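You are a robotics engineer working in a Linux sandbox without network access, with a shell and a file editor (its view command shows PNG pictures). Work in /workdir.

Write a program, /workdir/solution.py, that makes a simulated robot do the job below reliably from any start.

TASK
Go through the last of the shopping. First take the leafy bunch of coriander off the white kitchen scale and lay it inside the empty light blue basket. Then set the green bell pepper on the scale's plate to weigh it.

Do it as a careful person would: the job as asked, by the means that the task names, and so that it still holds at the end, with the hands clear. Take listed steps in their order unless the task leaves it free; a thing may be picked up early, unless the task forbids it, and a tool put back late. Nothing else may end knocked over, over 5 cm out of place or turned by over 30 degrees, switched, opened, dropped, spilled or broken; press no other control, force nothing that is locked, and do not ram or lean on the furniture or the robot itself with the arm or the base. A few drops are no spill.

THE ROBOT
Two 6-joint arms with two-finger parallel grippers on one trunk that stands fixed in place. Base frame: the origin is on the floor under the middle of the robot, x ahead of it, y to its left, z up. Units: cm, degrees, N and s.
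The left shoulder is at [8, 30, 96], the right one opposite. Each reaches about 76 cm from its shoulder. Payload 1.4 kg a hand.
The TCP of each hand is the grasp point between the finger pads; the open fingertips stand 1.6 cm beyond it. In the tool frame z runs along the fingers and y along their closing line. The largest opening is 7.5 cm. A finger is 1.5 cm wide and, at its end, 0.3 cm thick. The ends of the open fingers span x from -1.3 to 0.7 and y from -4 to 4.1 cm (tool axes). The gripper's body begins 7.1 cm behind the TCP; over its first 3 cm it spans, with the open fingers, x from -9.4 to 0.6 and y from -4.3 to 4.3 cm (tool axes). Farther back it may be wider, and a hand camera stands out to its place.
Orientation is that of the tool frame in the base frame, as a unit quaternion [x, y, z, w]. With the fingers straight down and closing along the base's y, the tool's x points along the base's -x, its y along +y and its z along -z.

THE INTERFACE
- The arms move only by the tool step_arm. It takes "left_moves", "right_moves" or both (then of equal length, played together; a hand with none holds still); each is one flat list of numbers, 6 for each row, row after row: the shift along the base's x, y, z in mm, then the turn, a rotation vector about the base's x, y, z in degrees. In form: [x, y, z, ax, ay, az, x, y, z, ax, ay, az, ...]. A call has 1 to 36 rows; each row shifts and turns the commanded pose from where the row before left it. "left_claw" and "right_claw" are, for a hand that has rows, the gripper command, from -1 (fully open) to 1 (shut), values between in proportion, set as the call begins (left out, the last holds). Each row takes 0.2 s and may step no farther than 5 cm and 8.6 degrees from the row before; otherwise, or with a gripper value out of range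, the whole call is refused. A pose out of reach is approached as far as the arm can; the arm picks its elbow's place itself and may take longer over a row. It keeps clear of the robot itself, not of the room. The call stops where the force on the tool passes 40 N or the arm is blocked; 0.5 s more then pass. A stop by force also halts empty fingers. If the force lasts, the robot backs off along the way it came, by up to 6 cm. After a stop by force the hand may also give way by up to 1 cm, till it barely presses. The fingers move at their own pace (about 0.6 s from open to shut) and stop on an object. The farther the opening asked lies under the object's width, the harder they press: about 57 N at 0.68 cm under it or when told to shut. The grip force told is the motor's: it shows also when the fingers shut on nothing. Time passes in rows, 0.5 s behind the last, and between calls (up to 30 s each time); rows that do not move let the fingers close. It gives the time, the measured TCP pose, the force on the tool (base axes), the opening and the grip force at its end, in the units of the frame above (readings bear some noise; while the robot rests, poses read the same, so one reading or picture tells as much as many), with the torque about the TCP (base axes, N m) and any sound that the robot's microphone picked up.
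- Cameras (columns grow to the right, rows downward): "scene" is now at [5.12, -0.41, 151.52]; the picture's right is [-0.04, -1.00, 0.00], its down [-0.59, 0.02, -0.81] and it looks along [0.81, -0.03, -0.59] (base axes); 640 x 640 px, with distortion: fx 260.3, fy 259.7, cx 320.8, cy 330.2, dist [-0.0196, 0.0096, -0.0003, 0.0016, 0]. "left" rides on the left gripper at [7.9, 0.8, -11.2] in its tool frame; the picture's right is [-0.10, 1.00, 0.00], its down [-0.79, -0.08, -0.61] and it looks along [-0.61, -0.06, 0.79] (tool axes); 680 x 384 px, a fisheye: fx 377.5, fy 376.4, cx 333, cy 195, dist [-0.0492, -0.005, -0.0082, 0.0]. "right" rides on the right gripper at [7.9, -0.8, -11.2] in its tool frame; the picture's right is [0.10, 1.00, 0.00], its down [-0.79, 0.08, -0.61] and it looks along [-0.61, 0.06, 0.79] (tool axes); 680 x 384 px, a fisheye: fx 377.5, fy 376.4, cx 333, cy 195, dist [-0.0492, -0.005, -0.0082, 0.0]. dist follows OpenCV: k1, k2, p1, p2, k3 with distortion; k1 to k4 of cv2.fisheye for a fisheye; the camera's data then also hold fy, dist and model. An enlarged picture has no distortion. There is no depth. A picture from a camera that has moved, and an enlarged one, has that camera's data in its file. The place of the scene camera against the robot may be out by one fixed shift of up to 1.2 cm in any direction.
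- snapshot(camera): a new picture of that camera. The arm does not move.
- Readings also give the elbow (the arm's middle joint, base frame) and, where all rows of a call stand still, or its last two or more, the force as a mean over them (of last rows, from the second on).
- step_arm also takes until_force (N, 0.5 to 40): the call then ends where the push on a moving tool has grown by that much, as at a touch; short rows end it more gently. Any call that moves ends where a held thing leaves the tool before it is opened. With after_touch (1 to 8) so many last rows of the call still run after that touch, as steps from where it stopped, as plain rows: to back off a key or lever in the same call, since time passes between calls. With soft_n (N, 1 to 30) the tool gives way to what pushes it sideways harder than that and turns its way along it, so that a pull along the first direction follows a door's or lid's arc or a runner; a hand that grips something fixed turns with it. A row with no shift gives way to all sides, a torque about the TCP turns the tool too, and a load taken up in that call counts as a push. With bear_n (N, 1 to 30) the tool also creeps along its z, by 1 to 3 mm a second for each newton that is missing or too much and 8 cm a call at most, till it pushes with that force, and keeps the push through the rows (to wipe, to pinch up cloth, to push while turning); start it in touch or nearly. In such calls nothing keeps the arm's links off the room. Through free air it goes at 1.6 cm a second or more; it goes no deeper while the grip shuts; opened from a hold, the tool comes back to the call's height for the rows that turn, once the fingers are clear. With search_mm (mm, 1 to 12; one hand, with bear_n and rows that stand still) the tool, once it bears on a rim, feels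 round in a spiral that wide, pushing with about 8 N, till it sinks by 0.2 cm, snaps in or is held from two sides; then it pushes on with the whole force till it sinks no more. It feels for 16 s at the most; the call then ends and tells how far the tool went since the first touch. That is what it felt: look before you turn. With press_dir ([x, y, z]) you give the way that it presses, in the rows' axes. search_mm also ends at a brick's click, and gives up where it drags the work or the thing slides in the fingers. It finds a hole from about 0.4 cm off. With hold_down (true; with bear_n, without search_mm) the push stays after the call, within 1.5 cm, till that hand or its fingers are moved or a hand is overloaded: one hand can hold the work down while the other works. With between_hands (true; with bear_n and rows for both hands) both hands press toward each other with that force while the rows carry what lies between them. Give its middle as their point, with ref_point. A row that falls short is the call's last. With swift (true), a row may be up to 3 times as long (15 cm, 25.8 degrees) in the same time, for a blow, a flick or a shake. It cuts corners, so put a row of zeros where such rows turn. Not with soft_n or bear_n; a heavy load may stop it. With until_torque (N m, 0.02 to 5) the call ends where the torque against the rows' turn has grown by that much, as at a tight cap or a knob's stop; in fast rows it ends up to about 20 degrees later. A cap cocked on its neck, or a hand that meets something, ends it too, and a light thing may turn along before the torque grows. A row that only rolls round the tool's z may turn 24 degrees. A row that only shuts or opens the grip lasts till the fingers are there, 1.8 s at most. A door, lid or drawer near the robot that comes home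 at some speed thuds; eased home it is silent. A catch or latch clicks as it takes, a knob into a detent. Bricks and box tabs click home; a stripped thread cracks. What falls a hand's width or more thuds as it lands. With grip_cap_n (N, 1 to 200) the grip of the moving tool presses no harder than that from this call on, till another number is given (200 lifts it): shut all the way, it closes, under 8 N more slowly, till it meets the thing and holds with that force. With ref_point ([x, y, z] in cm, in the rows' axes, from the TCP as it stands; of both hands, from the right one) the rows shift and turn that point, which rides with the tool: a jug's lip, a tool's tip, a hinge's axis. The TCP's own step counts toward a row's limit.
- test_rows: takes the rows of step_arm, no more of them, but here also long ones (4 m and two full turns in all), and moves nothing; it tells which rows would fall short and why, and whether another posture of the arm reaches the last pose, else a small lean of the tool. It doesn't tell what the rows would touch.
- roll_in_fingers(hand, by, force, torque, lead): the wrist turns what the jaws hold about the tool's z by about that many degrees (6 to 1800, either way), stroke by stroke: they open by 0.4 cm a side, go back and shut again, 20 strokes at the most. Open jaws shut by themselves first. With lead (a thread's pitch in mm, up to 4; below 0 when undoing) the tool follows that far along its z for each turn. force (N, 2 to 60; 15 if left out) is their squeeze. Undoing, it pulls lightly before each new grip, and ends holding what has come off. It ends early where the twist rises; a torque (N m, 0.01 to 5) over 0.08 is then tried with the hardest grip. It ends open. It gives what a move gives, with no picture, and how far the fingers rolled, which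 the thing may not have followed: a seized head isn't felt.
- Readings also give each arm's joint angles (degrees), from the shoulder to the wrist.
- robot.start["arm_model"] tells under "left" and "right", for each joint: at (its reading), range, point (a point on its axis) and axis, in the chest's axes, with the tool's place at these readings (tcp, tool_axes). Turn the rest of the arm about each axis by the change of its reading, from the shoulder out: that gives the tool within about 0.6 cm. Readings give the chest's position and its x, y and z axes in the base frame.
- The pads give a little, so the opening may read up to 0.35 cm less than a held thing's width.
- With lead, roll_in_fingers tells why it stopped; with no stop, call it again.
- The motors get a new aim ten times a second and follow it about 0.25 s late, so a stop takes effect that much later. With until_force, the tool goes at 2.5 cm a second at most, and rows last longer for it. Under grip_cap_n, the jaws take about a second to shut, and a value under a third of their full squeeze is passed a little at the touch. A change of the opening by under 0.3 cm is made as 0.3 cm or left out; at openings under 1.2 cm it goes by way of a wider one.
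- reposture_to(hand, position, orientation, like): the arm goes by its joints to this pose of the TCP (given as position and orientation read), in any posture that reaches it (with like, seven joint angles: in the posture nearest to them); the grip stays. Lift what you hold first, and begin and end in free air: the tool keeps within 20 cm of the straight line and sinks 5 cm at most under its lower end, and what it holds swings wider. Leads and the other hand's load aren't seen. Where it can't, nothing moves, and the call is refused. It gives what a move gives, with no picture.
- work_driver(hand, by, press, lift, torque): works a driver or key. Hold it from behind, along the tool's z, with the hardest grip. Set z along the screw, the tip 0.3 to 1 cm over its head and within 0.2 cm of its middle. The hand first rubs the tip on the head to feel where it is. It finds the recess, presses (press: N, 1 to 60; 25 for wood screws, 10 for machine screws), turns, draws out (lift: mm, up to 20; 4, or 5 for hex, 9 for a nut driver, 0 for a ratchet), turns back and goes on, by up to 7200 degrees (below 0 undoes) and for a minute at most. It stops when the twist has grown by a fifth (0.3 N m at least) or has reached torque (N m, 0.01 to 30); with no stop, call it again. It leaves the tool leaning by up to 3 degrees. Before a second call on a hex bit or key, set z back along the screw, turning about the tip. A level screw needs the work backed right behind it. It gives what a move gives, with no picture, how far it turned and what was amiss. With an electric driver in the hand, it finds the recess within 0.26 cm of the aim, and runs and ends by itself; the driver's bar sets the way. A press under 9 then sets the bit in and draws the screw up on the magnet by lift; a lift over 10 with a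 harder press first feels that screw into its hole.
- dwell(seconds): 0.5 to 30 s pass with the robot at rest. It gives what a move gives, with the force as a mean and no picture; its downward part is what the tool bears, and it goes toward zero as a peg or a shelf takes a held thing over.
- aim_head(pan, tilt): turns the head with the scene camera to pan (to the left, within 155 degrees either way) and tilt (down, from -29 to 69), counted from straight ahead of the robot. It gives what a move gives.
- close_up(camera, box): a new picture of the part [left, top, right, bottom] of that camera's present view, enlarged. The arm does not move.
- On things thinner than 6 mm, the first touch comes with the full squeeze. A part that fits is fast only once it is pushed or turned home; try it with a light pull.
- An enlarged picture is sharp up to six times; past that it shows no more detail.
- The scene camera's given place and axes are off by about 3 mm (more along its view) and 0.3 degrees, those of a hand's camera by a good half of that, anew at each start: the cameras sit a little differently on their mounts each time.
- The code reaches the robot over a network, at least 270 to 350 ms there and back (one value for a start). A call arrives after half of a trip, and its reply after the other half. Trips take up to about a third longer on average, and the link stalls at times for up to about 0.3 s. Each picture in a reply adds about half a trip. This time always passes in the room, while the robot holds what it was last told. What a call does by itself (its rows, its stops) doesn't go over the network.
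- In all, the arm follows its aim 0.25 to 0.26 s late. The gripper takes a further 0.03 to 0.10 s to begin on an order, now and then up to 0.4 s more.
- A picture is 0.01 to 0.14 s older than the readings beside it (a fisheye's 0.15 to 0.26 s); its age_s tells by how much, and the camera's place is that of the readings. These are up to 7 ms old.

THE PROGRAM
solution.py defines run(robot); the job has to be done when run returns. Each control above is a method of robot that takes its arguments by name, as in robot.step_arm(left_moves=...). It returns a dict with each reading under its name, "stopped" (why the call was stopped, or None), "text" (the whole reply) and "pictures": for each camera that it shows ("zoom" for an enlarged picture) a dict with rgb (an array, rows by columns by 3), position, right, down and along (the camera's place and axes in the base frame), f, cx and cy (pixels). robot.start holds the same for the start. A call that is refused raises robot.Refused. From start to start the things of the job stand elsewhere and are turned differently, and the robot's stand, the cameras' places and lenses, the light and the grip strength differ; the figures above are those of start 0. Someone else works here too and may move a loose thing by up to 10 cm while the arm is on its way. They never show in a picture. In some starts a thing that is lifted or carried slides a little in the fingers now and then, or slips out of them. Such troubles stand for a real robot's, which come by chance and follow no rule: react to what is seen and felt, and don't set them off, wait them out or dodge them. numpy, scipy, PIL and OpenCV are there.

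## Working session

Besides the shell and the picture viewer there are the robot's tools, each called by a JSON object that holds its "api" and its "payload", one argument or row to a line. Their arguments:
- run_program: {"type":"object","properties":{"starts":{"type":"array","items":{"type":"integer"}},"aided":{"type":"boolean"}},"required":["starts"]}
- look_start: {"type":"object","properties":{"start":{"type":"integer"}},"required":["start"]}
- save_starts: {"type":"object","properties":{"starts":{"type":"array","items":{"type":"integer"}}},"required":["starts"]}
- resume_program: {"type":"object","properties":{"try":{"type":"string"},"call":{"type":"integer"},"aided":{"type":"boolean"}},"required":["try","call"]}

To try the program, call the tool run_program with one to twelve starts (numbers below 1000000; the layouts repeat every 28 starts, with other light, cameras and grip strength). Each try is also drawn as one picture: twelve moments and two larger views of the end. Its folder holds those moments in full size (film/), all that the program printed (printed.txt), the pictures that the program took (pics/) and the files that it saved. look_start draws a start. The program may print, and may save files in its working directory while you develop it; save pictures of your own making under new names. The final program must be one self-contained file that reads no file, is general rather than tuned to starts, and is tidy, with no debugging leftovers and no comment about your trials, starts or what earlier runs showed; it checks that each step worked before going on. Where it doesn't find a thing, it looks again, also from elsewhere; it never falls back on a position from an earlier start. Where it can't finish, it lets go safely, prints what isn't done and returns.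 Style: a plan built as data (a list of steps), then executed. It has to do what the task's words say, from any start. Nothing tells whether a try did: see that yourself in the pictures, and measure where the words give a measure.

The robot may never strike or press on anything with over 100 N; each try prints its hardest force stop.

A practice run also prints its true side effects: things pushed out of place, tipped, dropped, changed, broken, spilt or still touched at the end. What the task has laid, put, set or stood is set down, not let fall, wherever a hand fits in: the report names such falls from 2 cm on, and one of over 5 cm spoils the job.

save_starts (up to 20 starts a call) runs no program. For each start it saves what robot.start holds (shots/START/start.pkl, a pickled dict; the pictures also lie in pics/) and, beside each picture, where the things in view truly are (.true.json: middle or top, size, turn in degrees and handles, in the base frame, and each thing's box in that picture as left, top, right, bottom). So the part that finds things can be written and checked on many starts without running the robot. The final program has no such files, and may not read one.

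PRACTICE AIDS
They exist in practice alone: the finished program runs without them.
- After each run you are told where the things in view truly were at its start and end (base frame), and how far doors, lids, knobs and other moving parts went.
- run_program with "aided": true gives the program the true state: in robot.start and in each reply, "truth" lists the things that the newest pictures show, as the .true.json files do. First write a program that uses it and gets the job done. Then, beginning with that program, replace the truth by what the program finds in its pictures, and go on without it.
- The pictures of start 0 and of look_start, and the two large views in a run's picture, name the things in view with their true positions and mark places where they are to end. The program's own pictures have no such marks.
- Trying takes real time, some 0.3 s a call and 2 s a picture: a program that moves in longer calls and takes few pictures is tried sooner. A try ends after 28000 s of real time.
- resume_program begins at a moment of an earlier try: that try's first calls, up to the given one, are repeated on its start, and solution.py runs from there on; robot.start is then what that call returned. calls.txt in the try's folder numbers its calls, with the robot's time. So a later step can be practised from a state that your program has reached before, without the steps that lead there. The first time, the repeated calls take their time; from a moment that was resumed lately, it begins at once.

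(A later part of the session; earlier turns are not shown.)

```bash
cd /workdir && cat src/a_head.py src/c_things.py src/d_way.py src/f_robot.py
```

```text
"""Lay the coriander from the kitchen scale in the light blue basket, then set the pepper on the scale.

The head camera finds the things by colour and known shape, a search over arm postures picks a
grip that suits both the pick and the place, and the hand's camera guides the last centimetres.
Units are cm, degrees and N in the base frame; a pose is a pair (position, rotation matrix).
"""
from contextlib import suppress
from dataclasses import dataclass, field, replace

import cv2
import numpy as np
from scipy.optimize import least_squares, minimize
from scipy.spatial.transform import Rotation

X, Y, Z = np.eye(3)


class Setback(Exception):
    """An attempt went wrong in a way that a fresh look and another attempt may mend."""


def turn(axis, degrees):
    """Rotation matrices about one unit axis, for one angle or an array of angles."""
    k = np.cross(np.eye(3), axis)
    a = np.radians(degrees)[..., None, None]
    return np.eye(3) + np.sin(a) * k + (1 - np.cos(a)) * (k @ k)


def apply(rotation, vector):
    return (rotation @ np.asarray(vector, float)[..., None])[..., 0]


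def spread(pose, points):
    """Points given in the frame of a pose (or of many poses), in the base frame."""
    return pose[0][..., None, :] + points @ np.swapaxes(pose[1], -1, -2)


def over(value, limit):
    return np.maximum(value - limit, 0)


def length(vector):
    return np.sqrt((vector * vector).sum(-1))


def unit(vector):
    return vector / length(vector)[..., None]


def wrapped(degrees, period=360):
    return (degrees + period / 2) % period - period / 2


def resample(values, along, at):
    """Rows of values, which lie at the distances along, interpolated at other distances."""
    return np.stack([np.interp(at, along, column) for column in values.T], -1)


# ---------------------------------------------------------------- the things

COUNTER, COUNTER_FRONT = 86.0, 25.0
CLUTTER_HEIGHT, CLUTTER_GAP = 15.0, 6.5     # other things may stand this high, from this far beside the job's things
SCALE_HEIGHT, BASKET_HEIGHT, BASKET_FLOOR = 1.8, 13.0, 0.4
BASKET_HALF = np.array([10.8, 6.9])
SCALE_HALF = np.array([11.0, 8.5])
PLATE_MIDDLE = np.array([1.8, 0, SCALE_HEIGHT])
TARE_BUTTON = np.array([-8.6, -5.5, SCALE_HEIGHT])


def rings(*sections):
    """Points on circles round the x axis, each given as (x, radius)."""
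    a = np.linspace(0, 2 * np.pi, 16, endpoint=False)
    return np.vstack([np.c_[np.full(len(a), x), r * np.cos(a), r * np.sin(a)] for x, r in sections])


def rounded_rectangle(half_length, half_width, radius, z):
    a = np.radians(np.arange(7.5, 360, 15))
    corners = np.sign(np.c_[np.cos(a), np.sin(a)]) * [half_length - radius, half_width - radius]
    return np.c_[corners + radius * np.c_[np.cos(a), np.sin(a)], np.full(len(a), z)]


def rectangle_distance(points, half_length, half_width, radius=0.0):
    """Signed distance in x and y to a rounded rectangle, below 0 inside."""
    u, v = np.abs(points[..., 0]) - half_length + radius, np.abs(points[..., 1]) - half_width + radius
    return np.hypot(over(u, 0), over(v, 0)) + np.minimum(np.maximum(u, v), 0) - radius


def ball_distance(points, balls):
    """From each point to the nearest of some balls (centres, radii)."""
    centres, radii = balls
    squares = ((points ** 2).sum(-1)[..., None] + (centres ** 2).sum(-1)[..., None, :]
               - 2 * points @ np.swapaxes(centres, -1, -2))
    return (np.sqrt(over(squares, 0)) - radii).min(-1)


@dataclass(eq=False)
class Kind:
    """What a thing looks like, in its own frame: x runs along it, toward the roots or the stalk."""
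    name: str
    outline: np.ndarray            # points whose hull is its coloured part
    balls: np.ndarray = None       # balls (x, y, z, radius) that cover it
    height: float = 0.0            # of its frame over what it lies on
    width: float = 0.0             # between the fingers
    hold: tuple = (0.0, 0.0)       # the stretch along it that may be gripped
    squeeze: float = 0.0
    roll: float = 0.0              # by how much it may be rolled and still lie quiet
    headroom: float = 0.0          # how high it is carried
    sway: float = 3.0              # by how much a close look may correct the way it points


CORIANDER = Kind(
    "coriander", rings((-9.7, 0.9), (-8.3, 1.95), (-5.5, 2.5), (-1.5, 2.5), (0.9, 2.05), (1.7, 0.95)) * [1, 1, 0.57],
    np.array([[-7.9, 0, 0, 1.8], [-5, 0, 0, 1.8], [-2, 0, 0, 1.8], [1, 0, 0, 1.5], [3.5, 0, 0, 1.2],
              [6, 0, 0, 1.3], [8.4, 0, 0, 1.3]]),
    height=1.8, width=4.0, hold=(-6.0, 4.0), squeeze=25, roll=360, headroom=BASKET_HEIGHT + 6, sway=6)
PEPPER = Kind(
    "pepper",
    rings((-4.15, 1.5), (-3.75, 1.85), (-0.9, 2.65), (0.6, 2.7), (1.9, 2.3), (3, 1.5), (4.55, 0.1)) @ turn(Y, 10.5),
    np.array([[-2.2, 0, 0, 2.3], [-0.4, 0, 0, 2.6], [1.3, 0, 0, 2.6]]),
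    height=2.6, width=5.4, hold=(-0.3, 0.8), squeeze=25, roll=10, headroom=5, sway=1.5)
BASKET = Kind(
    "basket", np.vstack([rounded_rectangle(14.7, 10.4, 5, z) for z in (12.1, BASKET_HEIGHT)]
                        + [rounded_rectangle(11.2, 7.3, 1.7, 0.2)]))
SCALE = Kind("scale", np.vstack([rounded_rectangle(*SCALE_HALF, 2, z) for z in (0, SCALE_HEIGHT)]))


@dataclass(eq=False)
class Thing:
    kind: Kind
    centre: np.ndarray
    yaw: float
    pitch: float = 0.0
    roll: float = 0.0

    @classmethod
    def held(cls, kind, pose, grip):
        """The thing that a tool at a pose holds; a grip is the thing's pose in the tool frame."""
        angles = Rotation.from_matrix(pose[1] @ grip[1]).as_euler("ZYX", degrees=True)
        return cls(kind, pose[0] + pose[1] @ grip[0], *angles)

    @property
    def pose(self):
        return self.centre, turn(Z, self.yaw) @ turn(Y, self.pitch) @ turn(X, self.roll)

    def local(self, points):
        return (points - self.centre) @ self.pose[1]

    def point(self, local):
        return self.centre + apply(self.pose[1], local)

    def outline(self):
        return spread(self.pose, self.kind.outline)

    def balls(self):
        return spread(self.pose, self.kind.balls[:, :3]), self.kind.balls[:, 3]

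    def distance(self, points):
        """From points to the thing's surface; of the scale, only the button counts."""
        p = self.local(points)
        if self.kind is BASKET:
            rise = np.clip(p[..., 2] / BASKET_HEIGHT, 0, 1)
            side = rectangle_distance(p, 10.95 + 2 * rise, 7.05 + 1.9 * rise, 1.8 + 1.3 * rise)
            wall = np.hypot(side, over(p[..., 2], BASKET_HEIGHT - 0.2)) - 0.2
            rim = np.hypot(side - 1.3, p[..., 2] - BASKET_HEIGHT + 0.6) - 0.7
            return np.minimum(wall, rim)
        if self.kind is SCALE:
            return length(p - TARE_BUTTON) - 1.5
        ends = self.kind.balls[[0, -1], 0]
        p[..., 0] -= np.clip(p[..., 0], *ends)
        return length(p) - self.kind.balls[:, 3].max()


@dataclass(eq=False)
class Room:
    """What is known of the counter: its height, the things on it, and balls that cover an arm in the way."""
    things: dict = field(default_factory=dict)
    level: float = COUNTER
    arm: tuple = None
    span: tuple = (-30.0, 30.0)     # the stretch of y that the things take up

    def having(self, thing):
        if not thing:
            return self
        sides = np.r_[self.span, thing.outline()[:, 1]]
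        return replace(self, things={**self.things, thing.kind: thing}, span=(sides.min(), sides.max()))

    def lacking(self, kind):
        return replace(self, things={key: thing for key, thing in self.things.items() if key is not kind})

    def aligned(self, seen):
        """The whole room shifted so that one of its things lies where an arm's own senses have it."""
        shift = seen.centre - self.things[seen.kind].centre
        things = {kind: replace(thing, centre=thing.centre + shift) for kind, thing in self.things.items()}
        arm = self.arm and (self.arm[0] + shift, self.arm[1])
        return Room(things, self.level + shift[2], arm, self.span + shift[1]).having(seen)

    def ground(self, points):
        """Height of what lies under points: the counter, the scale or the basket's floor."""
        rise = np.zeros(points.shape[:-1])
        for kind, half, top in ((SCALE, SCALE_HALF + 0.5, SCALE_HEIGHT), (BASKET, BASKET_HALF, BASKET_FLOOR)):
            if kind in self.things:
                rise = np.maximum(rise, top - over(rectangle_distance(self.things[kind].local(points), *half), 0))
        return self.level + rise

    def clearance(self, points):
        """From points to the nearest thing that must not be touched."""
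        x, y, z = np.moveaxis(points, -1, 0)
        beside = np.minimum(y - self.span[0], self.span[1] - y) + CLUTTER_GAP
        gaps = [np.max([beside, z - self.level - CLUTTER_HEIGHT, COUNTER_FRONT - x], 0)]
        gaps += [thing.distance(points) for thing in self.things.values()]
        return np.min(gaps + ([ball_distance(points, self.arm)] if self.arm else []), 0)

# ---------------------------------------------------------------- choosing ways

def look_posture(room, hand, thing, rotation):
    """A posture, with the tool turned nearly as given, from which the hand's camera sees a thing from afar."""
    middle = thing.point(thing.kind.outline.mean(0))
    outward = unit((middle - arm_root(hand)) * [1, 1, 0])

    def pose(lean, *shift):
        leaning = turn(np.cross(outward, Z), lean) @ rotation
        return middle - apply(leaning, np.stack(shift, -1) + CAMERA + 24 * CAMERA_AXIS), leaning

    def cost(lean, *shift):
        at = pose(lean, *shift)
        low = tip_height(room, at, OPEN)
        return (posture_cost(room, hand, at, OPEN)[0] + sight_cost(room, at, thing) + (lean / 10) ** 2
                + (length(np.stack(shift, -1)) / 3) ** 2 + over(2 * thing.kind.height + 2, low) ** 2)

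    return nearest_posture(hand, pose(*search(cost, [(-30, 30), (-8, 8), (-8, 8), (-3, 8)], count=700)[1]))


def overview_posture(room, hand, point):
    """A posture, high over everything, from which the hand's camera looks down at a point as steeply as it can."""
    def pose(heading, tilt, roll, distance):
        rotation = turn(Z, heading) @ turn(Y, tilt) @ DOWN @ turn(Z, roll)
        return np.r_[point[:2], COUNTER] - apply(rotation, CAMERA + np.multiply.outer(distance, CAMERA_AXIS)), rotation

    def cost(*values):
        at = pose(*values)
        standing, (centres, radii) = posture_cost(room, hand, at, OPEN)
        lowest = (centres[..., 2] - radii)[..., HAND].min(-1)
        return standing + over(COUNTER + CLEAR_HEIGHT, lowest) ** 2 + 20 * (at[1] @ CAMERA_AXIS)[..., 2]

    return nearest_posture(hand, pose(*search(cost, [(-180, 180), (0, 70), (-180, 180), (30, 45)])[1]))


def way_clearance(room, hand, postures, gap, load):
    """For each ball of the arm and its load (balls in the tool frame): how far from things, how high over the ground."""
    centres, radii = arm_balls(hand, postures, gap)
    centres = np.concatenate([spread(pose_of(hand, postures), load[:, :3]), centres], -2)
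    radii = np.r_[load[:, 3], radii]
    above = centres[..., 2] - room.ground(centres) - radii
    return room.clearance(centres) - radii, above[..., :len(load) + HAND.stop]


def plan_way(room, hand, start, goal, gap, load, headroom):
    """Postures from start to goal: a way over the top, pulled taut but pushed away from things and the ground."""
    count, reach = 36, np.array([0.8, 0.8, 0.6, 0.4, 0.3, 0.25])

    def crowding(postures):
        clear, above = way_clearance(room, hand, postures, gap, load)
        return ((0.02 * over(5.5, clear) ** 4 + 10 * over(2, clear) ** 2).sum(-1) + (over(2, above) ** 2).sum(-1)
                + over(headroom, above.min(-1)) ** 2 / headroom)

    def cost(flat):
        inner = flat.reshape(-1, 6) / reach
        steps = np.diff(np.vstack([start, inner, goal]) * reach, axis=0)
        near = crowding(inner + 0.01 * np.vstack([np.zeros(6), np.diag(1 / reach)])[:, None])
        slope = (near[1:] - near[0]).T / 0.01 + 2 * stiffness * (steps[:-1] - steps[1:])
        return near[0].sum() + stiffness * (steps ** 2).sum(), slope.ravel()

    def even(way, n):
        along = np.r_[0, np.cumsum(length(np.diff(way, axis=0) * reach) + 1e-6)]
        return resample(way, along, np.linspace(0, along[-1], n)), along[-1]

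    def raised(posture):
        position, rotation = pose_of(hand, posture)
        rises = np.linspace(0, over(room.level + CLEAR_HEIGHT + 6, position[2]), 5)
        return [nearest_posture(hand, (position + rise * Z, rotation)) for rise in rises]

    way = np.array([start, *raised(start), *raised(goal)[::-1], goal])
    bounds = np.tile(np.c_[LOWEST * reach, HIGHEST * reach], (count - 2, 1))
    for _ in range(4):
        way, total = even(way, count)
        stiffness = 12 * count / max(total, 20)
        result = minimize(cost, (way[1:-1] * reach).ravel(), jac=True, method="L-BFGS-B", bounds=bounds,
                          options={"maxiter": 25})
        way[1:-1] = result.x.reshape(-1, 6) / reach
    return even(way, 4 * count)[0]

# ---------------------------------------------------------------- moving and looking

class Arm:
    """One arm: its latest reading, the posture that it aims at (its soft joints lag behind), and what it holds."""

    def __init__(self, robot, hand):
        self.robot, self.hand, self.reading = robot, hand, robot.start
        self.park = np.array([55.0 * HANDS[hand], -15, 85, 70, 0, 0])
        self.aim = self.posture
        self.kind = self.grip = None

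    @property
    def pose(self):
        return (np.array(self.reading[f"{self.hand}_position"], float),
                Rotation.from_quat(self.reading[f"{self.hand}_orientation"]).as_matrix())

    @property
    def posture(self):
        return posture_of(self.hand, self.pose)[0]

    @property
    def gap(self):
        return float(self.reading[f"{self.hand}_finger_gap"])

    @property
    def held(self):
        return Thing.held(self.kind, self.pose, self.grip)

    def balls(self):
        return arm_balls(self.hand, self.posture, self.gap)

    def load(self):
        """Balls that cover what the hand holds, in the tool frame."""
        if not self.kind:
            return np.zeros((0, 4))
        return np.c_[spread(self.grip, self.kind.balls[:, :3]), self.kind.balls[:, 3]]

    def step(self, rows, **options):
        """Run rows; a stop, or fingers that have shut on nothing, is a setback."""
        try:
            self.reading = self.robot.step_arm(**{f"{self.hand}_moves": np.ravel(rows).tolist()}, **options)
        except self.robot.Refused as refusal:
            self.aim = self.posture
            raise Setback(f"the {self.hand} arm refused a move ({refusal})") from refusal
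        if self.reading["stopped"]:
            self.aim = self.posture
        if self.kind and self.gap < 0.25 * self.kind.width:
            name, self.kind = self.kind.name, None
            raise Setback(f"the {name} is not in the {self.hand} hand")
        if self.reading["stopped"]:
            raise Setback(f"the {self.hand} arm stopped ({self.reading['stopped']})")

    def move(self, postures, pace=3.0):
        """Move through postures at up to pace cm a row, easing in and out."""
        def rows_of(way):
            positions, rotations = pose_of(self.hand, way)
            turns = Rotation.from_matrix(rotations[1:] @ np.swapaxes(rotations[:-1], -1, -2))
            return np.c_[10 * np.diff(positions, axis=0), np.degrees(turns.as_rotvec())]

        way = np.vstack([self.aim, postures])
        way = resample(way, np.arange(len(way)), np.linspace(0, len(way) - 1, 600))
        rows = rows_of(way)
        effort = np.r_[0, np.cumsum(np.maximum(length(rows[:, :3]) / 10, length(rows[:, 3:]) / 2.2) / pace + 1e-9)]
        count = int(np.ceil(effort[-1]))
        way = resample(way, effort, effort[-1] * np.r_[0, np.arange(0.5, count), count] / count)
        for first in range(0, len(way) - 1, 36):
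            stretch = way[first:first + 37]
            self.aim = stretch[-1]
            self.step(rows_of(stretch))
            miss = length(self.pose[0] - pose_of(self.hand, self.aim)[0])
            if miss > 3:
                self.aim = self.posture
            if miss > 6:
                raise Setback(f"the {self.hand} arm fell short of its aim")

    def slide(self, pose, pace=1.5):
        """Move straight to a pose."""
        position, rotation = self.pose
        twist = Rotation.from_matrix(pose[1] @ rotation.T).as_rotvec()
        self.move([nearest_posture(self.hand, (position + k * (pose[0] - position),
                                               Rotation.from_rotvec(k * twist).as_matrix() @ rotation))
                   for k in np.linspace(0, 1, 13)[1:]], pace)

    def settle(self, pose, pace=1.0):
        """Slide to a pose and make up for what the joints' friction holds back."""
        self.slide(pose, pace)
        goal = self.aim
        for _ in range(3):
            if length(self.pose[0] - pose_of(self.hand, goal)[0]) > 0.25:
                self.move([np.clip(self.aim + goal - self.posture, LOWEST - 2, HIGHEST + 2)], pace)

    def touch_down(self):
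        """Sink until the hand or its load bears lightly on what is below."""
        lag = self.aim - self.posture
        for _ in range(8):
            height = self.pose[0][2]
            self.step(np.zeros((12, 6)), bear_n=2, press_dir=[0, 0, -1])
            self.aim = self.posture + lag
            if height - self.pose[0][2] < 2.5:
                return

    def back_off(self, room):
        self.slide(standing_off(room, self.hand, self.pose, self.gap, STANDOFF), 1.0)

    def open(self, gap):
        self.kind = None
        self.step(np.zeros((2, 6)), **{f"{self.hand}_claw": float(np.clip(1 - 2 * gap / OPEN, -1, 1))})

    def shut(self, kind, grip):
        """Shut the fingers on a thing; the order is given twice, since a jolt on closing halts them."""
        order = {f"{self.hand}_claw": 1.0, "grip_cap_n": kind.squeeze}
        with suppress(Setback):
            self.step(np.zeros((6, 6)), **order)
        self.kind, self.grip = kind, grip
        self.step(np.zeros((4, 6)), **order)


def joined(*balls):
    return tuple(np.concatenate(part) for part in zip(*balls))


class Eyes:
    """The head camera and the hands' cameras."""

    def __init__(self, robot, arms):
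        self.robot, self.arms = robot, arms
        self.lens = robot.start["pictures"]["scene"]

    def blockers(self, kind):
        """Balls that cover both arms and what they hold, other than the kind of thing looked for."""
        arms = self.arms.values()
        return joined(*(arm.balls() for arm in arms), *(arm.held.balls() for arm in arms if arm.kind not in (None, kind)))

    def wide(self, pan, tilt):
        self.robot.aim_head(pan=pan, tilt=tilt)
        return View(self.robot.snapshot(camera="scene")["pictures"]["scene"], self.blockers(None), 1.5)

    def close(self, point, size, kind=None):
        """An enlarged picture of so many cm round a point."""
        distance = np.hypot(*point[:2]) - np.hypot(*self.lens["position"][:2])
        height = self.lens["position"][2] - point[2]
        self.robot.aim_head(pan=float(np.degrees(np.arctan2(point[1], point[0]))),
                            tilt=float(min(np.degrees(np.arctan2(height, distance)), 68)))
        half = size / 2 * self.lens["f"] / np.hypot(distance, height)
        box = [int(self.lens[axis] + side * half) for side in (-1, 1) for axis in ("cx", "cy")]
        return View(self.robot.close_up(camera="scene", box=box)["pictures"]["zoom"], self.blockers(kind), 1.5)

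    def hand_view(self, arm):
        """A picture from a hand's camera, once the arm has come to rest."""
        arm.reading = self.robot.dwell(seconds=0.6)
        (centres, radii), other = arm.balls(), self.arms[OTHER[arm.hand]].balls()
        blockers = joined((centres[IN_SIGHT], radii[IN_SIGHT]), (other[0], other[1] + 0.7))
        return View(self.robot.snapshot(camera=arm.hand)["pictures"][arm.hand], blockers, 0.3)

    def survey(self, wanted):
        """Find the things afresh; the head turns on until the scale, the basket and the wanted thing are found."""
        room, misfits = Room(), {}
        for pan, tilt in ((0, 48), (-30, 44), (30, 44), (0, 36)):
            view = self.wide(pan, tilt)
            if SCALE not in room.things:
                room = room.having(find_scale(view, np.array([57, 5, COUNTER]), (24, 45)))
            for _, point in blue_patches(view):
                if BASKET not in room.things:
                    room = room.having(find_basket(self.close(point, 56)))
            for point in green_spots(view):
                if len(misfits) < 2 and all(room.things[kind].distance(point) > 2 for kind in misfits):
                    for thing, misfit in find_greens(self.close(point, 34), room, point):
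                        if misfit < misfits.get(thing.kind, np.inf):
                            room, misfits[thing.kind] = room.having(thing), misfit
            if all(kind in room.things for kind in (SCALE, BASKET, wanted)):
                break
        return room

    def glance(self, room, kind):
        """Where the head camera now sees a thing that the arms may partly hide; None if it cannot tell."""
        thing = room.things[kind]
        if kind is SCALE:
            return find_scale(self.close(thing.centre, 56), thing.centre, (12, 12), thing.yaw + np.arange(-80, 81, 4))
        if kind is BASKET:
            return refind(self.close(thing.centre + 7 * Z, 60), room, thing, (4, 4, 0.01, 20, 0.01), 12)
        view = self.close(thing.centre, 40)
        return next((seen for seen, _ in find_greens(view, room, thing.centre)
                     if seen.kind is kind and view.shows(seen.outline()).all()), None)

    def peer(self, arm, room, thing, doubt=1.0):
        """Where a hand's camera sees a thing that should be about here; None if it isn't."""
        sway = thing.kind.sway
        leeway = (1.3, 1.3, 1.3, 3, 3) if thing.centre[2] > room.level + 8 else (1.3, 1.3, 0.8, sway, 0.5)
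        return refind(self.hand_view(arm), room, thing, doubt * np.array(leeway), 4)

    def peer_at_load(self, arm):
        """Where a hand's camera sees what that hand holds."""
        held, sway = arm.held, arm.kind.sway
        return refind(self.hand_view(arm), Room(), held, (0.6, 0.6, 0.6, sway, sway), 4, held.local(arm.pose[0])[0])

    def sight_load(self, room, arm):
        """Where the head camera sees what a hand holds, which is not quite where the joints' readings put it."""
        held, sway = arm.held, arm.kind.sway
        return refind(self.close(held.centre, 40, held.kind), room, held, (1.5, 1.5, 0.7, sway, sway), 4)
```

```bash
cd /workdir && cat src/b_arm.py src/d_plan.py; cat wrapper.py; cat dev.py; cat faults.py; cat ev.sh lg.sh vw.py
```

```text
# ---------------------------------------------------------------- the robot's arms

HANDS = {"left": 1, "right": -1}
OTHER = {"left": "right", "right": "left"}
UPPER_ARM, FOREARM, FOREARM_KINK, WRIST = 26.4, 25.22, 13.76, 7.4
WRIST_TO_TCP = np.array([4.4, 0, 16.63])
CAMERA, CAMERA_AXIS = np.array([7.9, 0, -11.2]), np.array([-0.61, 0, 0.79])
OPEN = 7.5
SAG = 2.5     # by how much a hand may be lower than it is read
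DOWN = turn(Y, 180)
# A posture is (swing, shoulder, elbow, wrist pitch, wrist yaw, roll). A straighter elbow would sway.
LOWEST = np.array([-100, -40, 35, -80, -70, -113])
HIGHEST = np.array([100, 95, 155, 85, 70, 113])

# Balls (x, y, z, radius) that cover a finger, from its inner face out, and the rest of the hand.
FINGER = np.array([
    [0.25, 0.2, 1.35, 0.25], [-0.85, 0.2, 1.35, 0.25], [0.2, 0.45, 0, 0.5], [-1.9, 0.45, 0, 0.5],
    [-0.1, 0.8, -2, 0.85], [-3.4, 0.8, -2, 0.8], [-0.5, 1.2, -4, 1.2], [-3, 1.2, -4, 1.2],
    [-5.6, 1.1, -4.2, 1.1], [-0.6, 2.2, -6.3, 1.3], [-3.2, 2.2, -6.3, 1.3], [-5.8, 2.2, -6.4, 1.3],
    [-8.3, 2.3, -6.5, 1.3]])
PALM = np.array([[x, y, -8.2, 1.3] for x in (-8.3, -4.4, -0.5) for y in (-3.2, 0, 3.2)])
HOUSING = np.array([
    [-4.4, 0, -11.5, 3.1], [-4.4, 0, -14.5, 3.1], [-4.4, 0, -17.5, 3.5], [-8, 1, -10.8, 1.7],
    [-8, -1, -10.8, 1.7], [0, 0, -12.5, 0.7], [1.8, 0, -12.4, 0.7], [3.6, 0, -12.4, 0.8], [5.4, 0, -12.3, 0.8],
    [8.6, 0.8, -12.2, 1.6], [8.6, -0.8, -12.2, 1.6]])
TIPS = slice(0, 8)
IN_SIGHT = slice(0, 2 * len(FINGER) + len(PALM))
HAND = slice(0, IN_SIGHT.stop + len(HOUSING))


def arm_root(hand):
    return np.array([6.0, 30.0 * HANDS[hand], 96.0])


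def arm_frame(hand, posture):
    """The tool's pose and the joints (shoulder, elbow, wrist, wrist motor) for postures."""
    swing, shoulder, elbow, pitch, yaw, roll = np.moveaxis(np.asarray(posture, float), -1, 0)
    plane = turn(Z, swing)
    wrist = plane @ turn(Y, shoulder + elbow + pitch - 180)
    joints = [arm_root(hand) + 2 * plane[..., 0]]
    joints.append(joints[-1] + UPPER_ARM * (plane @ turn(Y, shoulder))[..., 2])
    joints.append(joints[-1] + FOREARM * (plane @ turn(Y, shoulder + elbow - FOREARM_KINK))[..., 2])
    centre = joints[-1] - WRIST * wrist[..., 2]
    rotation = wrist @ turn(X, yaw) @ DOWN @ turn(Z, roll)
    return (centre + rotation @ WRIST_TO_TCP, rotation), joints + [centre + 4.5 * wrist[..., 0]]


def pose_of(hand, posture):
    return arm_frame(hand, posture)[0]


def posture_of(hand, pose):
    """The posture for tool poses, and how many cm the arm could still stretch (below 0: out of reach)."""
    position, rotation = pose
    centre = position - rotation @ WRIST_TO_TCP - arm_root(hand)
    swing = np.degrees(np.arctan2(centre[..., 1], centre[..., 0]))
    tool = turn(Z, -swing) @ rotation
    tilt = np.arctan2(tool[..., 0, 2], -tool[..., 2, 2])
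    yaw = np.arcsin(np.clip(tool[..., 1, 2], -1, 1))
    unrolled = np.stack([-np.cos(tilt), 0 * tilt, -np.sin(tilt)], -1)
    roll = np.arctan2(-(unrolled * tool[..., 1]).sum(-1), (unrolled * tool[..., 0]).sum(-1))
    out = length(centre[..., :2]) - 2 - WRIST * np.sin(tilt)
    up = centre[..., 2] + WRIST * np.cos(tilt)
    span = np.hypot(out, up)
    bend = np.arccos(np.clip((span ** 2 - UPPER_ARM ** 2 - FOREARM ** 2) / (2 * UPPER_ARM * FOREARM), -1, 1))
    shoulder = np.arctan2(out, up) - np.arctan2(FOREARM * np.sin(bend), UPPER_ARM + FOREARM * np.cos(bend))
    elbow = bend + np.radians(FOREARM_KINK)
    angles = np.degrees(np.stack([shoulder, elbow, np.pi - tilt - shoulder - elbow, yaw, roll], -1))
    return np.concatenate([swing[..., None], angles], -1), UPPER_ARM + FOREARM - span


def beyond_limits(posture, spare=0.0):
    return over(posture, HIGHEST - spare) + over(-posture, -LOWEST - spare)


def nearest_posture(hand, pose):
    """The posture that reaches the pose's position with the tool leaning outward no more than it must."""
    position, rotation = pose
    outward = (position - arm_root(hand)) * [1, 1, 0]
    leans = np.arange(0, 70, 0.5)
    postures, slack = posture_of(hand, (position, turn(np.cross(outward, Z) / length(outward), leans) @ rotation))
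    cost = beyond_limits(postures).sum(-1) + 10 * over(0, slack) + 0.01 * leans
    return np.clip(postures[np.argmin(cost)], LOWEST, HIGHEST)


def hand_balls(gap):
    """Balls that cover a hand, in the tool frame, the fingertips first."""
    finger = FINGER + [0, gap / 2, 0, 0]
    fingers = np.stack([finger, finger * [1, -1, 1, 1]], 1).reshape(-1, 4)
    return np.vstack([fingers, PALM, HOUSING])


def arm_balls(hand, posture, gap):
    """Centres and radii of balls that cover the hand and its arm."""
    pose, (shoulder, elbow, wrist, motor) = arm_frame(hand, posture)
    balls = hand_balls(gap)
    links = ([motor] + [wrist + (elbow - wrist) * k / 5 for k in range(6)]
             + [elbow + (shoulder - elbow) * k / 4 for k in range(1, 5)])
    radii = np.r_[balls[:, 3], 3.8, 5, np.full(len(links) - 2, 4.5)]
    return np.concatenate([spread(pose, balls[:, :3]), np.stack(links, -2)], -2), radii


# ---------------------------------------------------------------- choosing grips

LET_GO = 1.8                             # by how much the fingers open to let go
STANDOFF = 6.0                           # from how far the hand closes in on a thing, and backs off
CLEAR_HEIGHT = BASKET_HEIGHT + 3         # over this, nothing stands in the way
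HANDOVER_COST = 4.0
LAY_RANGES = [(-1, 1), (-1, 1), (-1, 1), (-180, 180), (-20, 20)]
UPRIGHT_LAY_RANGES = LAY_RANGES[:3] + [(-60, 60), (-20, 20)]
MEETING_RANGES = [(-8, 15), (-25, 25), (15, 35), (-200, 200), (-25, 25), (-130, 130), (-130, 130)]


def search(cost, ranges, near=None, count=3000):
    """The least cost within the ranges and its values: random tries, of which ever fewer are improved on."""
    random, step = np.random.default_rng(0), 0.12
    low, high = np.array(ranges, float).T
    if near is not None:
        low, high = np.clip([near - 0.06 * (high - low), near + 0.06 * (high - low)], low, high)
        count, step = count // 4, 0.3
    best = random.uniform(low, high, (count, len(low)))
    best_cost = cost(*best.T)
    for chains in (48, 24, 12, 6, 3, 1):
        keep = np.argsort(best_cost)[:chains]
        best, best_cost = best[keep], best_cost[keep]
        for _ in range(5):
            shape = (chains, count // 7 // chains + 1, len(low))
            moves = random.normal(size=shape) * (random.random(shape) < 3.5 / len(low))
            moves *= (high - low) * step * np.exp(0.7 * random.normal(size=shape[:2] + (1,)))
            moves[:, 0] = 0
            tries = np.clip(best[:, None] + moves, low, high)
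            costs = cost(*tries.reshape(-1, len(low)).T).reshape(shape[:2])
            best, best_cost = tries[np.arange(chains), costs.argmin(1)], costs.min(1)
        step *= 0.65
    return best_cost[0], best[0]


def posture_cost(room, hand, pose, gap):
    """How ill an arm stands at tool poses, near its limits or near things, and the balls that cover it there."""
    posture, slack = posture_of(hand, pose)
    strain = ((beyond_limits(posture) ** 2).sum(-1) + (over(np.abs(posture[..., 5]), 103) / 8) ** 2
              + (over(posture[..., 3], 80) / 6) ** 2 + (posture[..., 4] / 50) ** 2
              + (over(2.2, slack) / 1.2) ** 2 + 60 * over(0.9, slack))
    centres, radii = arm_balls(hand, posture, gap)
    clear = (room.clearance(centres) - radii).min(-1)
    above = (centres[..., 2] - room.ground(centres) - radii)[..., TIPS.stop:].min(-1)
    nearest = np.minimum(clear, above + 0.5)
    return strain + over(2.8, nearest) ** 2 + 20 * over(1, nearest) + (over(5, clear) / 3) ** 2, (centres, radii)


def sight_cost(room, pose, thing):
    """How nearly other things hide a thing's green part from the cameras of tools at poses."""
    camera = pose[0] + pose[1] @ CAMERA
    ends = spread(thing.pose, np.outer([thing.kind.outline[:, 0].min() + 2, 0], X))
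    line = np.concatenate([ends + k * (camera[..., None, :] - ends) for k in np.linspace(0.3, 1, 9)], -2)
    return (over(3, room.lacking(thing.kind).clearance(line)) ** 2).sum(-1) / 2


def tip_height(room, pose, gap):
    """How high the lower fingertip is over what lies under it."""
    tips = hand_balls(gap)[TIPS]
    centres = spread(pose, tips[:, :3])
    return (centres[..., 2] - tips[:, 3] - room.ground(centres)).min(-1)


def backed_off(pose, distance, slant=1.0):
    """A pose drawn up, and by the slant back along the fingers' own line, square to their closing line."""
    position, rotation = pose
    up = Z - rotation[..., 2, 1, None] * rotation[..., 1]
    return position + distance * unit(up - slant * rotation[..., 2]), rotation


def standing_off(room, hand, pose, gap, distance):
    """A pose backed off at the slant that keeps the arm clearest of things."""
    def merit(slant):
        centres, radii = arm_balls(hand, nearest_posture(hand, backed_off(pose, distance, slant)), gap)
        return min((room.clearance(centres) - radii).min(), 4) + 0.3 * slant

    return backed_off(pose, distance, max((1, 0.6, 0.3, 0, -0.3), key=merit))


def grip_ranges(kind):
    return [(-30, 30), (-65, 65), (-45, 45), kind.hold]


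def grip_cost(skew, lean, bank, along):
    return (skew / 15) ** 2 + (lean / 35) ** 2 + (bank / 20) ** 2 + (along / 5) ** 2


def pick_pose(room, thing, facing, skew, lean, bank, along):
    """The tool's pose to grip a thing, the grip, and by how much the ground keeps the tool back.

    The tool faces either end, leans along the thing, banks round it and is skewed about the vertical;
    the fingers take the skew out as they shut.
    """
    centre, lying = thing.pose
    square = lying @ turn(X, -thing.roll) @ turn(Z, facing) @ turn(X, bank) @ turn(Y, lean) @ DOWN
    rotation, inverse = turn(Z, skew) @ square, np.swapaxes(square, -1, -2)
    offset = np.asarray(along)[..., None] * lying[..., 0]
    lacking = 0.35 - tip_height(room, (centre + offset, rotation), OPEN)
    back = np.maximum(lacking / np.maximum(-rotation[..., 2, 2], 0.2), -0.4)
    position = centre + offset - back[..., None] * rotation[..., 2]
    return (position, rotation), (back[..., None] * Z - apply(inverse, offset), inverse @ lying), back


def pick_cost(room, hand, thing, facing, *values):
    pose, grip, back = pick_pose(room, thing, facing, *values)
    cost = posture_cost(room.lacking(thing.kind), hand, pose, OPEN)[0] + (over(back, 0.4) / 0.4) ** 2
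    return cost + sight_cost(room, backed_off(pose, STANDOFF), thing), pose, grip


def in_basket(room, kind, u, v, w):
    """A site gives a spot, a yaw and their cost for u, v and w between -1 and 1."""
    basket = room.things[BASKET]
    spot, yaw = np.stack([3 * u, 4 * v, 0 * u], -1), 180 * (w > 0) + 70 * (np.abs(w) - 0.5)
    outside = rectangle_distance(spread((spot, turn(Z, yaw)), kind.balls[:, :3]), *BASKET_HALF) + kind.balls[:, 3]
    return basket.point(spot), basket.yaw + yaw, 0.5 * (u ** 2 + v ** 2) + 15 * over(outside, 0).max(-1)


def on_plate(room, kind, u, v, w):
    spot = room.things[SCALE].point(PLATE_MIDDLE + np.stack([2 * u, 2 * v, 0 * u], -1))
    return spot, 200 * w, 4 * (u ** 2 + v ** 2)


def lay_cost(room, hand, kind, grip, site, u, v, w, roll, slope):
    """The cost of laying a gripped thing on a site, and the tool's pose to let go at."""
    room = room.lacking(kind)
    spot, yaw, cost = site(room, kind, u, v, w)
    spot[..., 2] = room.ground(spot) + kind.height
    lying = turn(Z, yaw) @ turn(Y, slope) @ turn(X, roll)
    rotation = lying @ np.swapaxes(grip[1], -1, -2)
    position = spot - apply(rotation, grip[0])
    centres, radii = spread((spot, lying), kind.balls[:, :3]), kind.balls[:, 3]
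    fall = np.maximum((room.ground(centres) + radii - centres[..., 2]).max(-1),
                      0.2 - tip_height(room, (position, rotation), kind.width + LET_GO))
    pose = position + fall[..., None] * Z, rotation
    clear = (room.clearance(centres + fall[..., None, None] * Z) - radii).min(-1)
    return (cost + posture_cost(room, hand, pose, kind.width + LET_GO)[0] + (fall / 0.8) ** 2 + 10 * over(fall, 1.6)
            + (roll / kind.roll) ** 2 + (slope / 10) ** 2 + (over(1.2, clear) / 0.5) ** 2), pose


def meeting_cost(room, giver, kind, grip, taking, x, y, z, yaw, pitch, roll, bank):
    """The cost of passing a gripped thing on, high over the scale, and the giving tool's pose."""
    room, taker, (facing, lean, along) = room.lacking(kind), OTHER[giver], taking
    offered = Thing(kind, room.things[SCALE].centre + np.stack([x, y, z], -1), yaw, pitch, roll)
    rotation = offered.pose[1] @ np.swapaxes(grip[1], -1, -2)
    given = offered.centre - apply(rotation, grip[0]), rotation
    taken = pick_pose(room, offered, facing, 0, lean, bank, along)[0]
    cost, hands = (pitch / 20) ** 2 + ((z - 15) / 15) ** 2 + (over(0, x) / 8) ** 2 + (y / 25) ** 2, []
    for hand, pose in ((giver, given), (taker, taken)):
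        for distance in (0, STANDOFF):
            standing, (centres, radii) = posture_cost(room, hand, backed_off(pose, distance), OPEN)
            lowest = (centres[..., 2] - radii)[..., HAND].min(-1)
            cost = cost + (standing + over(room.level + CLEAR_HEIGHT, lowest) ** 2) / 2
            hands.append((centres[..., HAND, :], radii[HAND]))
    apart = [(ball_distance(hands[i][0], hands[k]) - hands[i][1]).min(-1) for i, k in ((0, 2), (1, 2), (0, 3))]
    return cost + over(4.5, np.min(apart, 0)) ** 2, given


def takings(room, hand, kind, site):
    """The two grips (facing, lean, along), near either end, with which a hand would best lay a thing; with costs."""
    options = []
    for facing in (0, 180):
        def laying(lean, along, *values):
            grip = pick_pose(Room(level=-100), Thing(kind, np.zeros(3), 0), facing, 0, lean, 0, along)[1]
            return lay_cost(room, hand, kind, grip, site, *values)[0] + grip_cost(0, lean, 0, along)
        for stretch in ((kind.hold[0], -2.5), (0.5, kind.hold[1])):
            cost, values = search(laying, [(-45, 45), stretch] + UPRIGHT_LAY_RANGES)
            options.append((cost + HANDOVER_COST, (facing, *values[:2])))
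    return sorted(options)[:2]


def choose_grip(room, kind, site, tried=()):
    """The hand, its facing and its grip's values that get a thing to a site best, alone or by passing it on.

    A hand and facing grow dearer with each time that they are listed as tried.
    """
    thing, options = room.things[kind], []

    def consider(hand, onward, ranges):
        for facing in (0, 180):
            def total(*values):
                cost, _, grip = pick_cost(room, hand, thing, facing, *values[:4])
                return cost + grip_cost(*values[:4]) + onward(grip, *values[4:])
            cost, values = search(total, grip_ranges(kind) + ranges)
            options.append((cost + tried.count((kind, hand, facing)) ** 3, hand, facing, tuple(values[:4])))

    for hand in HANDS:
        consider(hand, lambda grip, *values: lay_cost(room, hand, kind, grip, site, *values)[0], UPRIGHT_LAY_RANGES)
    for hand in HANDS:
        if kind is CORIANDER and min(options)[0] > HANDOVER_COST + 2:
            for later, taking in takings(room, OTHER[hand], kind, site):
                if later < min(options)[0]:
                    consider(hand, lambda grip, *values: later + meeting_cost(room, hand, kind, grip, taking, *values)[0],
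                             MEETING_RANGES)
    return min(options)[1:]


def choose_laying(room, hand, kind, grip, site, near=None):
    """The cost, the values and the tool's pose of the best way to lay a gripped thing."""
    cost, values = search(lambda *v: lay_cost(room, hand, kind, grip, site, *v)[0], LAY_RANGES, near)
    return cost, values, lay_cost(room, hand, kind, grip, site, *values)[1]


def choose_meeting(room, giver, kind, grip, site, limit):
    """The giver's pose and the taker's facing and grip values, if passing a thing on costs less than the limit."""
    best = None
    for later, taking in takings(room, OTHER[giver], kind, site) if kind is CORIANDER and limit > HANDOVER_COST else ():
        cost, values = search(lambda *v: meeting_cost(room, giver, kind, grip, taking, *v)[0], MEETING_RANGES)
        if cost + later < limit:
            limit, (facing, lean, along) = cost + later, taking
            best = meeting_cost(room, giver, kind, grip, taking, *values)[1], facing, (0, lean, values[-1], along)
    return best

import sys; sys.path.insert(0,'/workdir')
import dev
def run(robot):
    dev.run(robot)
import numpy as np, pickle, time, functools
import core as C
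from core import *
np.set_printoptions(precision=2,suppress=True,linewidth=200)
NAMES={'coriander':'coriander bunch','pepper':'green pepper','basket':'blue basket','scale':'kitchen scale'}
LOG=open('log.txt','w');STATE={'n':0,'T':{},'t':0};DATA=[]
def log(*a): print('%3d %5.1f'%(STATE['n'],STATE['t']),*a,file=LOG,flush=True)
class Proxy:
    def __init__(s,r): s._r=r;s.start=r.start;s.Refused=r.Refused
    def __getattr__(s,name):
        f=getattr(s._r,name)
        def g(**k):
            r=f(**k);STATE['n']+=1;STATE['t']=r.get('t',STATE['t'])
            if r.get('pictures'):
                STATE['T']={t['name']:t for t in r.get('truth',[])};STATE['pic']=list(r['pictures'].values())[0];STATE['r']=r;moved()
            if name=='step_arm':
                h='left' if 'left_moves' in k else 'right'
                o={a:b for a,b in k.items() if 'moves' not in a}
                extra=[(a,b) for a,b in r.items() if 'reach' in a or 'sound' in a]
                if r['stopped'] or extra: log('TEXT',' | '.join(l for l in r['text'].split('\n') if not l.startswith(('left_','right_','chest','head')))[:600])
                log('   ',h,len(k[h+'_moves'])//6,o or '','->',np.array(r[h+'_position']),'gap',r[h+'_finger_gap'],'F',np.array(r[h+'_wrist_force']),r['stopped'] or '')
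            return r
        return g
def true(kind):
    t=STATE['T'].get(NAMES[kind.name])
    return t and Thing(kind,np.array(t.get('centre',t.get('top')),float),t['yaw']+(90 if kind is SCALE else 0))
def show(th):
    if not th: return 'None'
    s='%s %s %.0f p%.0f'%(th.kind.name,th.centre,th.yaw,th.pitch);t=true(th.kind)
    if t:
        if th.kind in(BASKET,SCALE): t.centre[2]=86
        s+=' ERR %s %.1f'%(th.centre-t.centre,wrapped(th.yaw-t.yaw,180 if th.kind is BASKET else 360))
        T=STATE['T'][NAMES[th.kind.name]]
        if th.kind is CORIANDER and 'foot_top_z' in T: s+=' zspan %.1f'%np.ptp(T['foot_top_z'])
    return s
def hook(owner,name,after):
    f=getattr(owner,name)
    @functools.wraps(f)
    def g(*a,**k):
        t0=time.time();r=f(*a,**k);after(r,time.time()-t0,*a,**k);return r
    setattr(owner,name,g)
def plain(t): return t and (t.kind.name,t.centre,t.yaw,t.pitch,t.roll)
FIRST={}
def moved():
    for name,t in STATE['T'].items():
        c=np.r_[t.get('centre',t.get('top'))[:2],t.get('yaw',0)/8]
        if name not in('coriander bunch','green pepper','green bean') and 'handle' not in name and 'button' not in name and length(c-FIRST.setdefault(name,c))>0.5: log('MOVED',name,(c-FIRST[name])*[1,1,8]);FIRST[name]=c
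def keep(tag,**k):
    r=STATE['r'];DATA.append(dict(tag=tag,n=STATE['n'],pic=STATE['pic'],truth=STATE['T'],read={a:b for a,b in r.items() if a.startswith(('left','right'))},**k));pickle.dump(DATA,open('data.pkl','wb'))
hook(C,'find_greens',lambda r,dt,*a:log('greens',[(show(t),'%.2f'%m) for t,m in r[:3]]))
hook(Eyes,'survey',lambda r,dt,*a:[log('SURVEY',show(t)) for t in r.things.values()])
hook(Eyes,'glance',lambda r,dt,s,room,kind:log('glance',show(r),'misfit %.2f'%STATE.get('misfit',-1)))
hook(Eyes,'peer',lambda r,dt,s,arm,room,thing,*a,**k:log('held' if arm.kind is thing.kind else 'peer',arm.hand,show(r),'misfit %.2f'%STATE.get('misfit',-1),'' if r else 'guess '+show(thing),
     'along %.1f'%r.local(arm.pose[0])[0] if r and arm.kind is thing.kind else ''))
hook(Eyes,'peer_at_load',lambda r,dt,s,arm:log('held',arm.hand,show(r),'misfit %.2f'%STATE.get('misfit',-1),'along %.1f'%r.local(arm.pose[0])[0] if r else 'guess '+show(arm.held)))
hook(Eyes,'sight_load',lambda r,dt,s,room,arm:log('LOAD',show(r),'misfit %.2f'%STATE.get('misfit',-1),'| read',show(arm.held)))
hook(Arm,'touch_down',lambda r,dt,s:log('touched',s.pose[0]))
hook(C,'refind',lambda r,dt,view,room,thing,leeway,stray,pivot=0.0:keep('refind',guess=plain(thing),things=[plain(t) for t in room.things.values()],leeway=leeway,stray=stray,pivot=pivot,blockers=view.blockers,margin=view.margin,seen=plain(r)))
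hook(C,'fit',lambda r,dt,*a,**k:STATE.update(misfit=r[1]))
hook(C,'choose_grip',lambda r,dt,*a,**k:log('GRIP',r[0],r[1],np.array(r[2]),'%.0fs'%dt))
hook(C,'choose_laying',lambda r,dt,*a,**k:log('LAY %.1f'%r[0],r[1]))
hook(C,'choose_meeting',lambda r,dt,*a,**k:log('MEET',r and (r[0][0],r[1],np.array(r[2])),'%.0fs'%dt))
hook(C,'plan_way',lambda r,dt,room,hand,a,b,gap,load,head:log('way clearance %.1f'%way_clearance(room,hand,r,gap,load)[0].min(),'%.0fs'%dt))
hook(Arm,'settle',lambda r,dt,s,pose,*a:log('settled',s.pose[0]-pose[0],'%.1f deg'%np.degrees(Rotation.from_matrix(s.pose[1]@pose[1].T).magnitude()),s.posture))
def run(robot):
    _print=print
    C.print=lambda *a:(log('PRINT',*a),_print(*a))
    import faults;faults.install(robot,log)
    C.run(Proxy(robot))
"""practice only: self-made faults, chosen by layout through faults.json"""
import json,os,numpy as np
import core as C
from core import *
def install(robot,log):
    import layouts
    if not os.path.exists('/workdir/faults.json') or 'truth' not in robot.start: return
    T={t['name']:t for t in robot.start['truth']}
    key=lambda T:np.r_[T['coriander bunch']['centre'][:2],T['green pepper']['centre'][:2]]
    L=min(layouts.IDS,key=lambda i:np.abs(key(layouts.truth(i))-key(T)).sum())
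    F=json.load(open('/workdir/faults.json')).get(str(L),[]);log('FAULTS',L,F)
    move,pick=Arm.move,Job.pick_up
    def moving(s,postures,pace=3.0):
        for f in F:
            if f[0]=='drop' and s.kind and s.kind.name==f[1] and len(postures)>20:
                if len(f)>3 and f[3]>0: f[3]-=1;break
                F.remove(f);move(s,postures[:max(int(f[2]*len(postures)),2)],pace);log('FAULT drop at',s.held.centre)
                s.robot.step_arm(**{f'{s.hand}_moves':[0]*18,f'{s.hand}_claw':-1.0})
                s.step(np.zeros((6,6)),**{f'{s.hand}_claw':1.0});return
        move(s,postures,pace)
    def picking(s,kind,site):
        for f in list(F):
            if f[0]=='stale' and f[1]==kind.name:
                F.remove(f);k=next(k for k in s.room.things if k.name==f[2]);t=s.room.things[k]
                s.room=s.room.having(replace(t,centre=t.centre+[f[3],f[4],0],yaw=t.yaw+f[5]));log('FAULT stale',f)
        return pick(s,kind,site)
    Arm.move,Job.pick_up=moving,picking
#!/bin/bash
# short account of runs
for d in runs/$1*; do echo "== $d $(grep -c . $d/log.txt)"; grep "FAULT \|GRIP\|MOVED\|Setback\|Stopped\|MEET (" $d/log.txt | grep -v "green chilli" | awk '{$2="";print}' | cut -c1-${W:-150} | sed 's/array//g'; done
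#!/bin/bash
# lg.sh run_dir [from] [to]
cat runs/$1/log.txt | grep -v "^ *[0-9]* *[0-9.]*     \(left\|right\)" | grep -v "greens\|way clear\|PRINT Done\|SURVEY scale\|TEXT" | awk -v a=${2:-0} -v b=${3:-9999} '$1>=a && $1<=b {$2="";print}' | sed 's/coriander/C/g;s/pepper/P/g;s/misfit/m/;s/zspan/zs/g;s/\[ /[/g;s/ \]/]/g;s/ p-\?0 / /g' | cut -c1-${W:-190}
"""vw.py run n n n ... : hand/head refind pictures with guess (yellow) and fit (red) outlines"""
import sys,pickle,numpy as np,cv2
import core as C
from core import *
K={k.name:k for k in (CORIANDER,PEPPER,BASKET,SCALE)}
def thing(p): return p and Thing(K[p[0]],*p[1:])
def load(run): return pickle.load(open(f'/workdir/runs/{run}/data.pkl','rb'))
def view(d): return View(d['pic'],d['blockers'],d['margin'])
def draw(d,seen='old',tag=''):
    v=view(d);im=np.ascontiguousarray(d['pic']['rgb']).copy()
    for t,c in ((thing(d['guess']),(255,255,0)),(thing(d['seen']) if seen=='old' else seen,(255,0,0))):
        if t:
            px=v.pixels(t.outline())
            if t.kind is BASKET:
                for p in px: cv2.circle(im,tuple(int(x) for x in p),2,c,-1)
            else: cv2.polylines(im,[cv2.convexHull(px.astype(np.int32))],True,c,1)
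    cv2.putText(im,f"{tag} {d['n']}",(4,16),0,0.55,(255,0,255),2)
    return cv2.resize(im,(600,int(600*im.shape[0]/im.shape[1])),interpolation=cv2.INTER_AREA)
def sheet(ims,cols=3,out='/workdir/view/a.png'):
    rows=[]
    for i in range(0,len(ims),cols):
        r=ims[i:i+cols];h=max(x.shape[0] for x in r)
        r=[np.pad(x,((0,h-x.shape[0]),(0,0),(0,0))) for x in r]+[np.zeros((h,600,3),np.uint8)]*(cols-len(r))
        rows.append(np.hstack(r))
    cv2.imwrite(out,np.vstack(rows)[...,::-1])
if __name__=='__main__':
    ims=[]
    for a in sys.argv[1:]:
        if 'start' in a: run=a;D={d['n']:d for d in load(a)}
        else: ims.append(draw(D[int(a)],tag=run))
    sheet(ims)
```

```bash
cd /workdir && ls runs | tail -8; ls runs/015_start295/pics | tail -30 | tr '\n' ' '; grep -n "greens\|SURVEY\|Setback" runs/015_start295/log.txt | tail -40 | cut -c1-220; cat runs/015_start295/pics/122_right.json
```

```text
015_start283
015_start284
015_start293
015_start294
015_start295
016_start294
017_start294
018_start294
170_zoom.json 170_zoom.png 175_zoom.json 175_zoom.png 176_left.json 176_left.png 178_left.json 178_left.png 181_left.json 181_left.png 188_left.json 188_left.png 190_left.json 190_left.png 192_zoom.json 192_zoom.png 195_zoom.json 195_zoom.png 204_left.json 204_left.png 208_scene.json 208_scene.png 210_zoom.json 210_zoom.png 212_zoom.json 212_zoom.png 214_zoom.json 214_zoom.png 216_zoom.json 216_zoom.png 52: 45  97.5 SURVEY pepper [48.55 17.74 88.6 ] 34 p0 ERR [ 0.45 -0.16  0.  ] -0.9
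53: 45  97.5 SURVEY coriander [ 70.66 -29.63  87.8 ] -64 p-0 ERR [ 0.76 -1.03  0.1 ] -2.8 zspan 4.1
58: 49 126.4 greens []
95: 82 195.3 greens [('pepper [48.56 17.74 88.6 ] 34 p0 ERR [ 0.46 -0.16  0.  ] -0.9', '0.14'), ('pepper [48.7 17.8 88.6] 212 p-0 ERR [ 0.6 -0.1 -0. ] 176.6', '0.41')]
96: 84 198.8 greens []
97: 86 201.7 greens []
98: 90 205.8 greens []
99: 96 214.1 greens []
100: 98 217.1 greens []
101: 98 217.1 SURVEY scale [53.67 -8.67 86.  ] 0 p0
102: 98 217.1 SURVEY basket [ 50.17 -46.3   86.  ] 71 p-0 ERR [ 0.67 -1.1  -0.  ] -0.2
103: 98 217.1 SURVEY pepper [48.56 17.74 88.6 ] 34 p0 ERR [ 0.46 -0.16  0.  ] -0.9
106:100 224.2 greens []
111:103 237.8 greens []
116:106 251.7 greens []
119:107 258.6 PRINT Setback: the coriander is not to be seen.
120:113 266.8 greens [('pepper [48.55 17.74 88.6 ] 34 p0 ERR [ 0.45 -0.16  0.  ] -0.9', '0.14'), ('pepper [48.7  17.78 88.6 ] 212 p-0 ERR [ 0.6  -0.12 -0.  ] 176.9', '0.41')]
121:115 270.0 greens []
122:117 272.7 greens []
123:121 276.9 greens []
124:123 279.5 greens []
125:129 287.2 greens []
126:131 289.8 greens []
127:131 289.8 SURVEY scale [53.67 -8.67 86.  ] 0 p0
128:131 289.8 SURVEY basket [ 50.16 -46.29  86.  ] 71 p-0 ERR [ 0.66 -1.09 -0.  ] -0.1
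129:131 289.8 SURVEY pepper [48.55 17.74 88.6 ] 34 p0 ERR [ 0.45 -0.16  0.  ] -0.9
132:133 296.5 greens [('coriander [ 50.79 -46.72  88.2 ] 245 p-0 ERR [ 0.29 -0.12  0.1 ] 0.6 zspan 4.1', '0.32')]
136:140 311.8 greens [('pepper [48.56 17.74 88.6 ] 34 p0 ERR [ 0.46 -0.16  0.  ] -0.9', '0.14'), ('pepper [48.67 17.83 88.6 ] 208 p-0 ERR [ 0.57 -0.07 -0.  ] 172.6', '0.41')]
137:142 315.1 greens []
138:144 318.5 greens []
139:144 318.5 SURVEY scale [53.67 -8.67 86.  ] 0 p0
140:144 318.5 SURVEY basket [ 50.19 -46.32  86.  ] 71 p-0 ERR [ 0.69 -1.12 -0.  ] -0.3
141:144 318.5 SURVEY pepper [48.56 17.74 88.6 ] 34 p0 ERR [ 0.46 -0.16  0.  ] -0.9
147:148 331.9 greens []
185:182 395.8 greens [('pepper [55.62 -8.77 90.4 ] -28 p0 ERR [ 0.52 -0.37  0.  ] -0.3', '0.13'), ('pepper [55.67 -8.76 90.4 ] 158 p-0 ERR [ 0.57 -0.36  0.  ] -173.8', '0.37')]
186:184 398.7 greens []
187:186 401.7 greens []
188:186 401.7 SURVEY scale [53.67 -8.67 86.  ] 0 p0
189:186 401.7 SURVEY basket [ 50.19 -46.32  86.  ] 71 p-0 ERR [ 0.69 -1.12 -0.  ] -0.3
190:186 401.7 SURVEY pepper [55.62 -8.77 90.4 ] -28 p0 ERR [ 0.52 -0.37  0.  ] -0.3
{"position": [51.01, -41.91, 118.12], "right": [0.7856, -0.6087, 0.1111], "down": [-0.618, -0.7807, 0.0932], "along": [0.0301, -0.1418, -0.9895], "f": 377.5, "cx": 333.0, "cy": 195.0, "fy": 376.4, "dist": [-0.0492, -0.005, -0.0082, 0.0], "model": "fisheye", "age_s": 0.17}
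```

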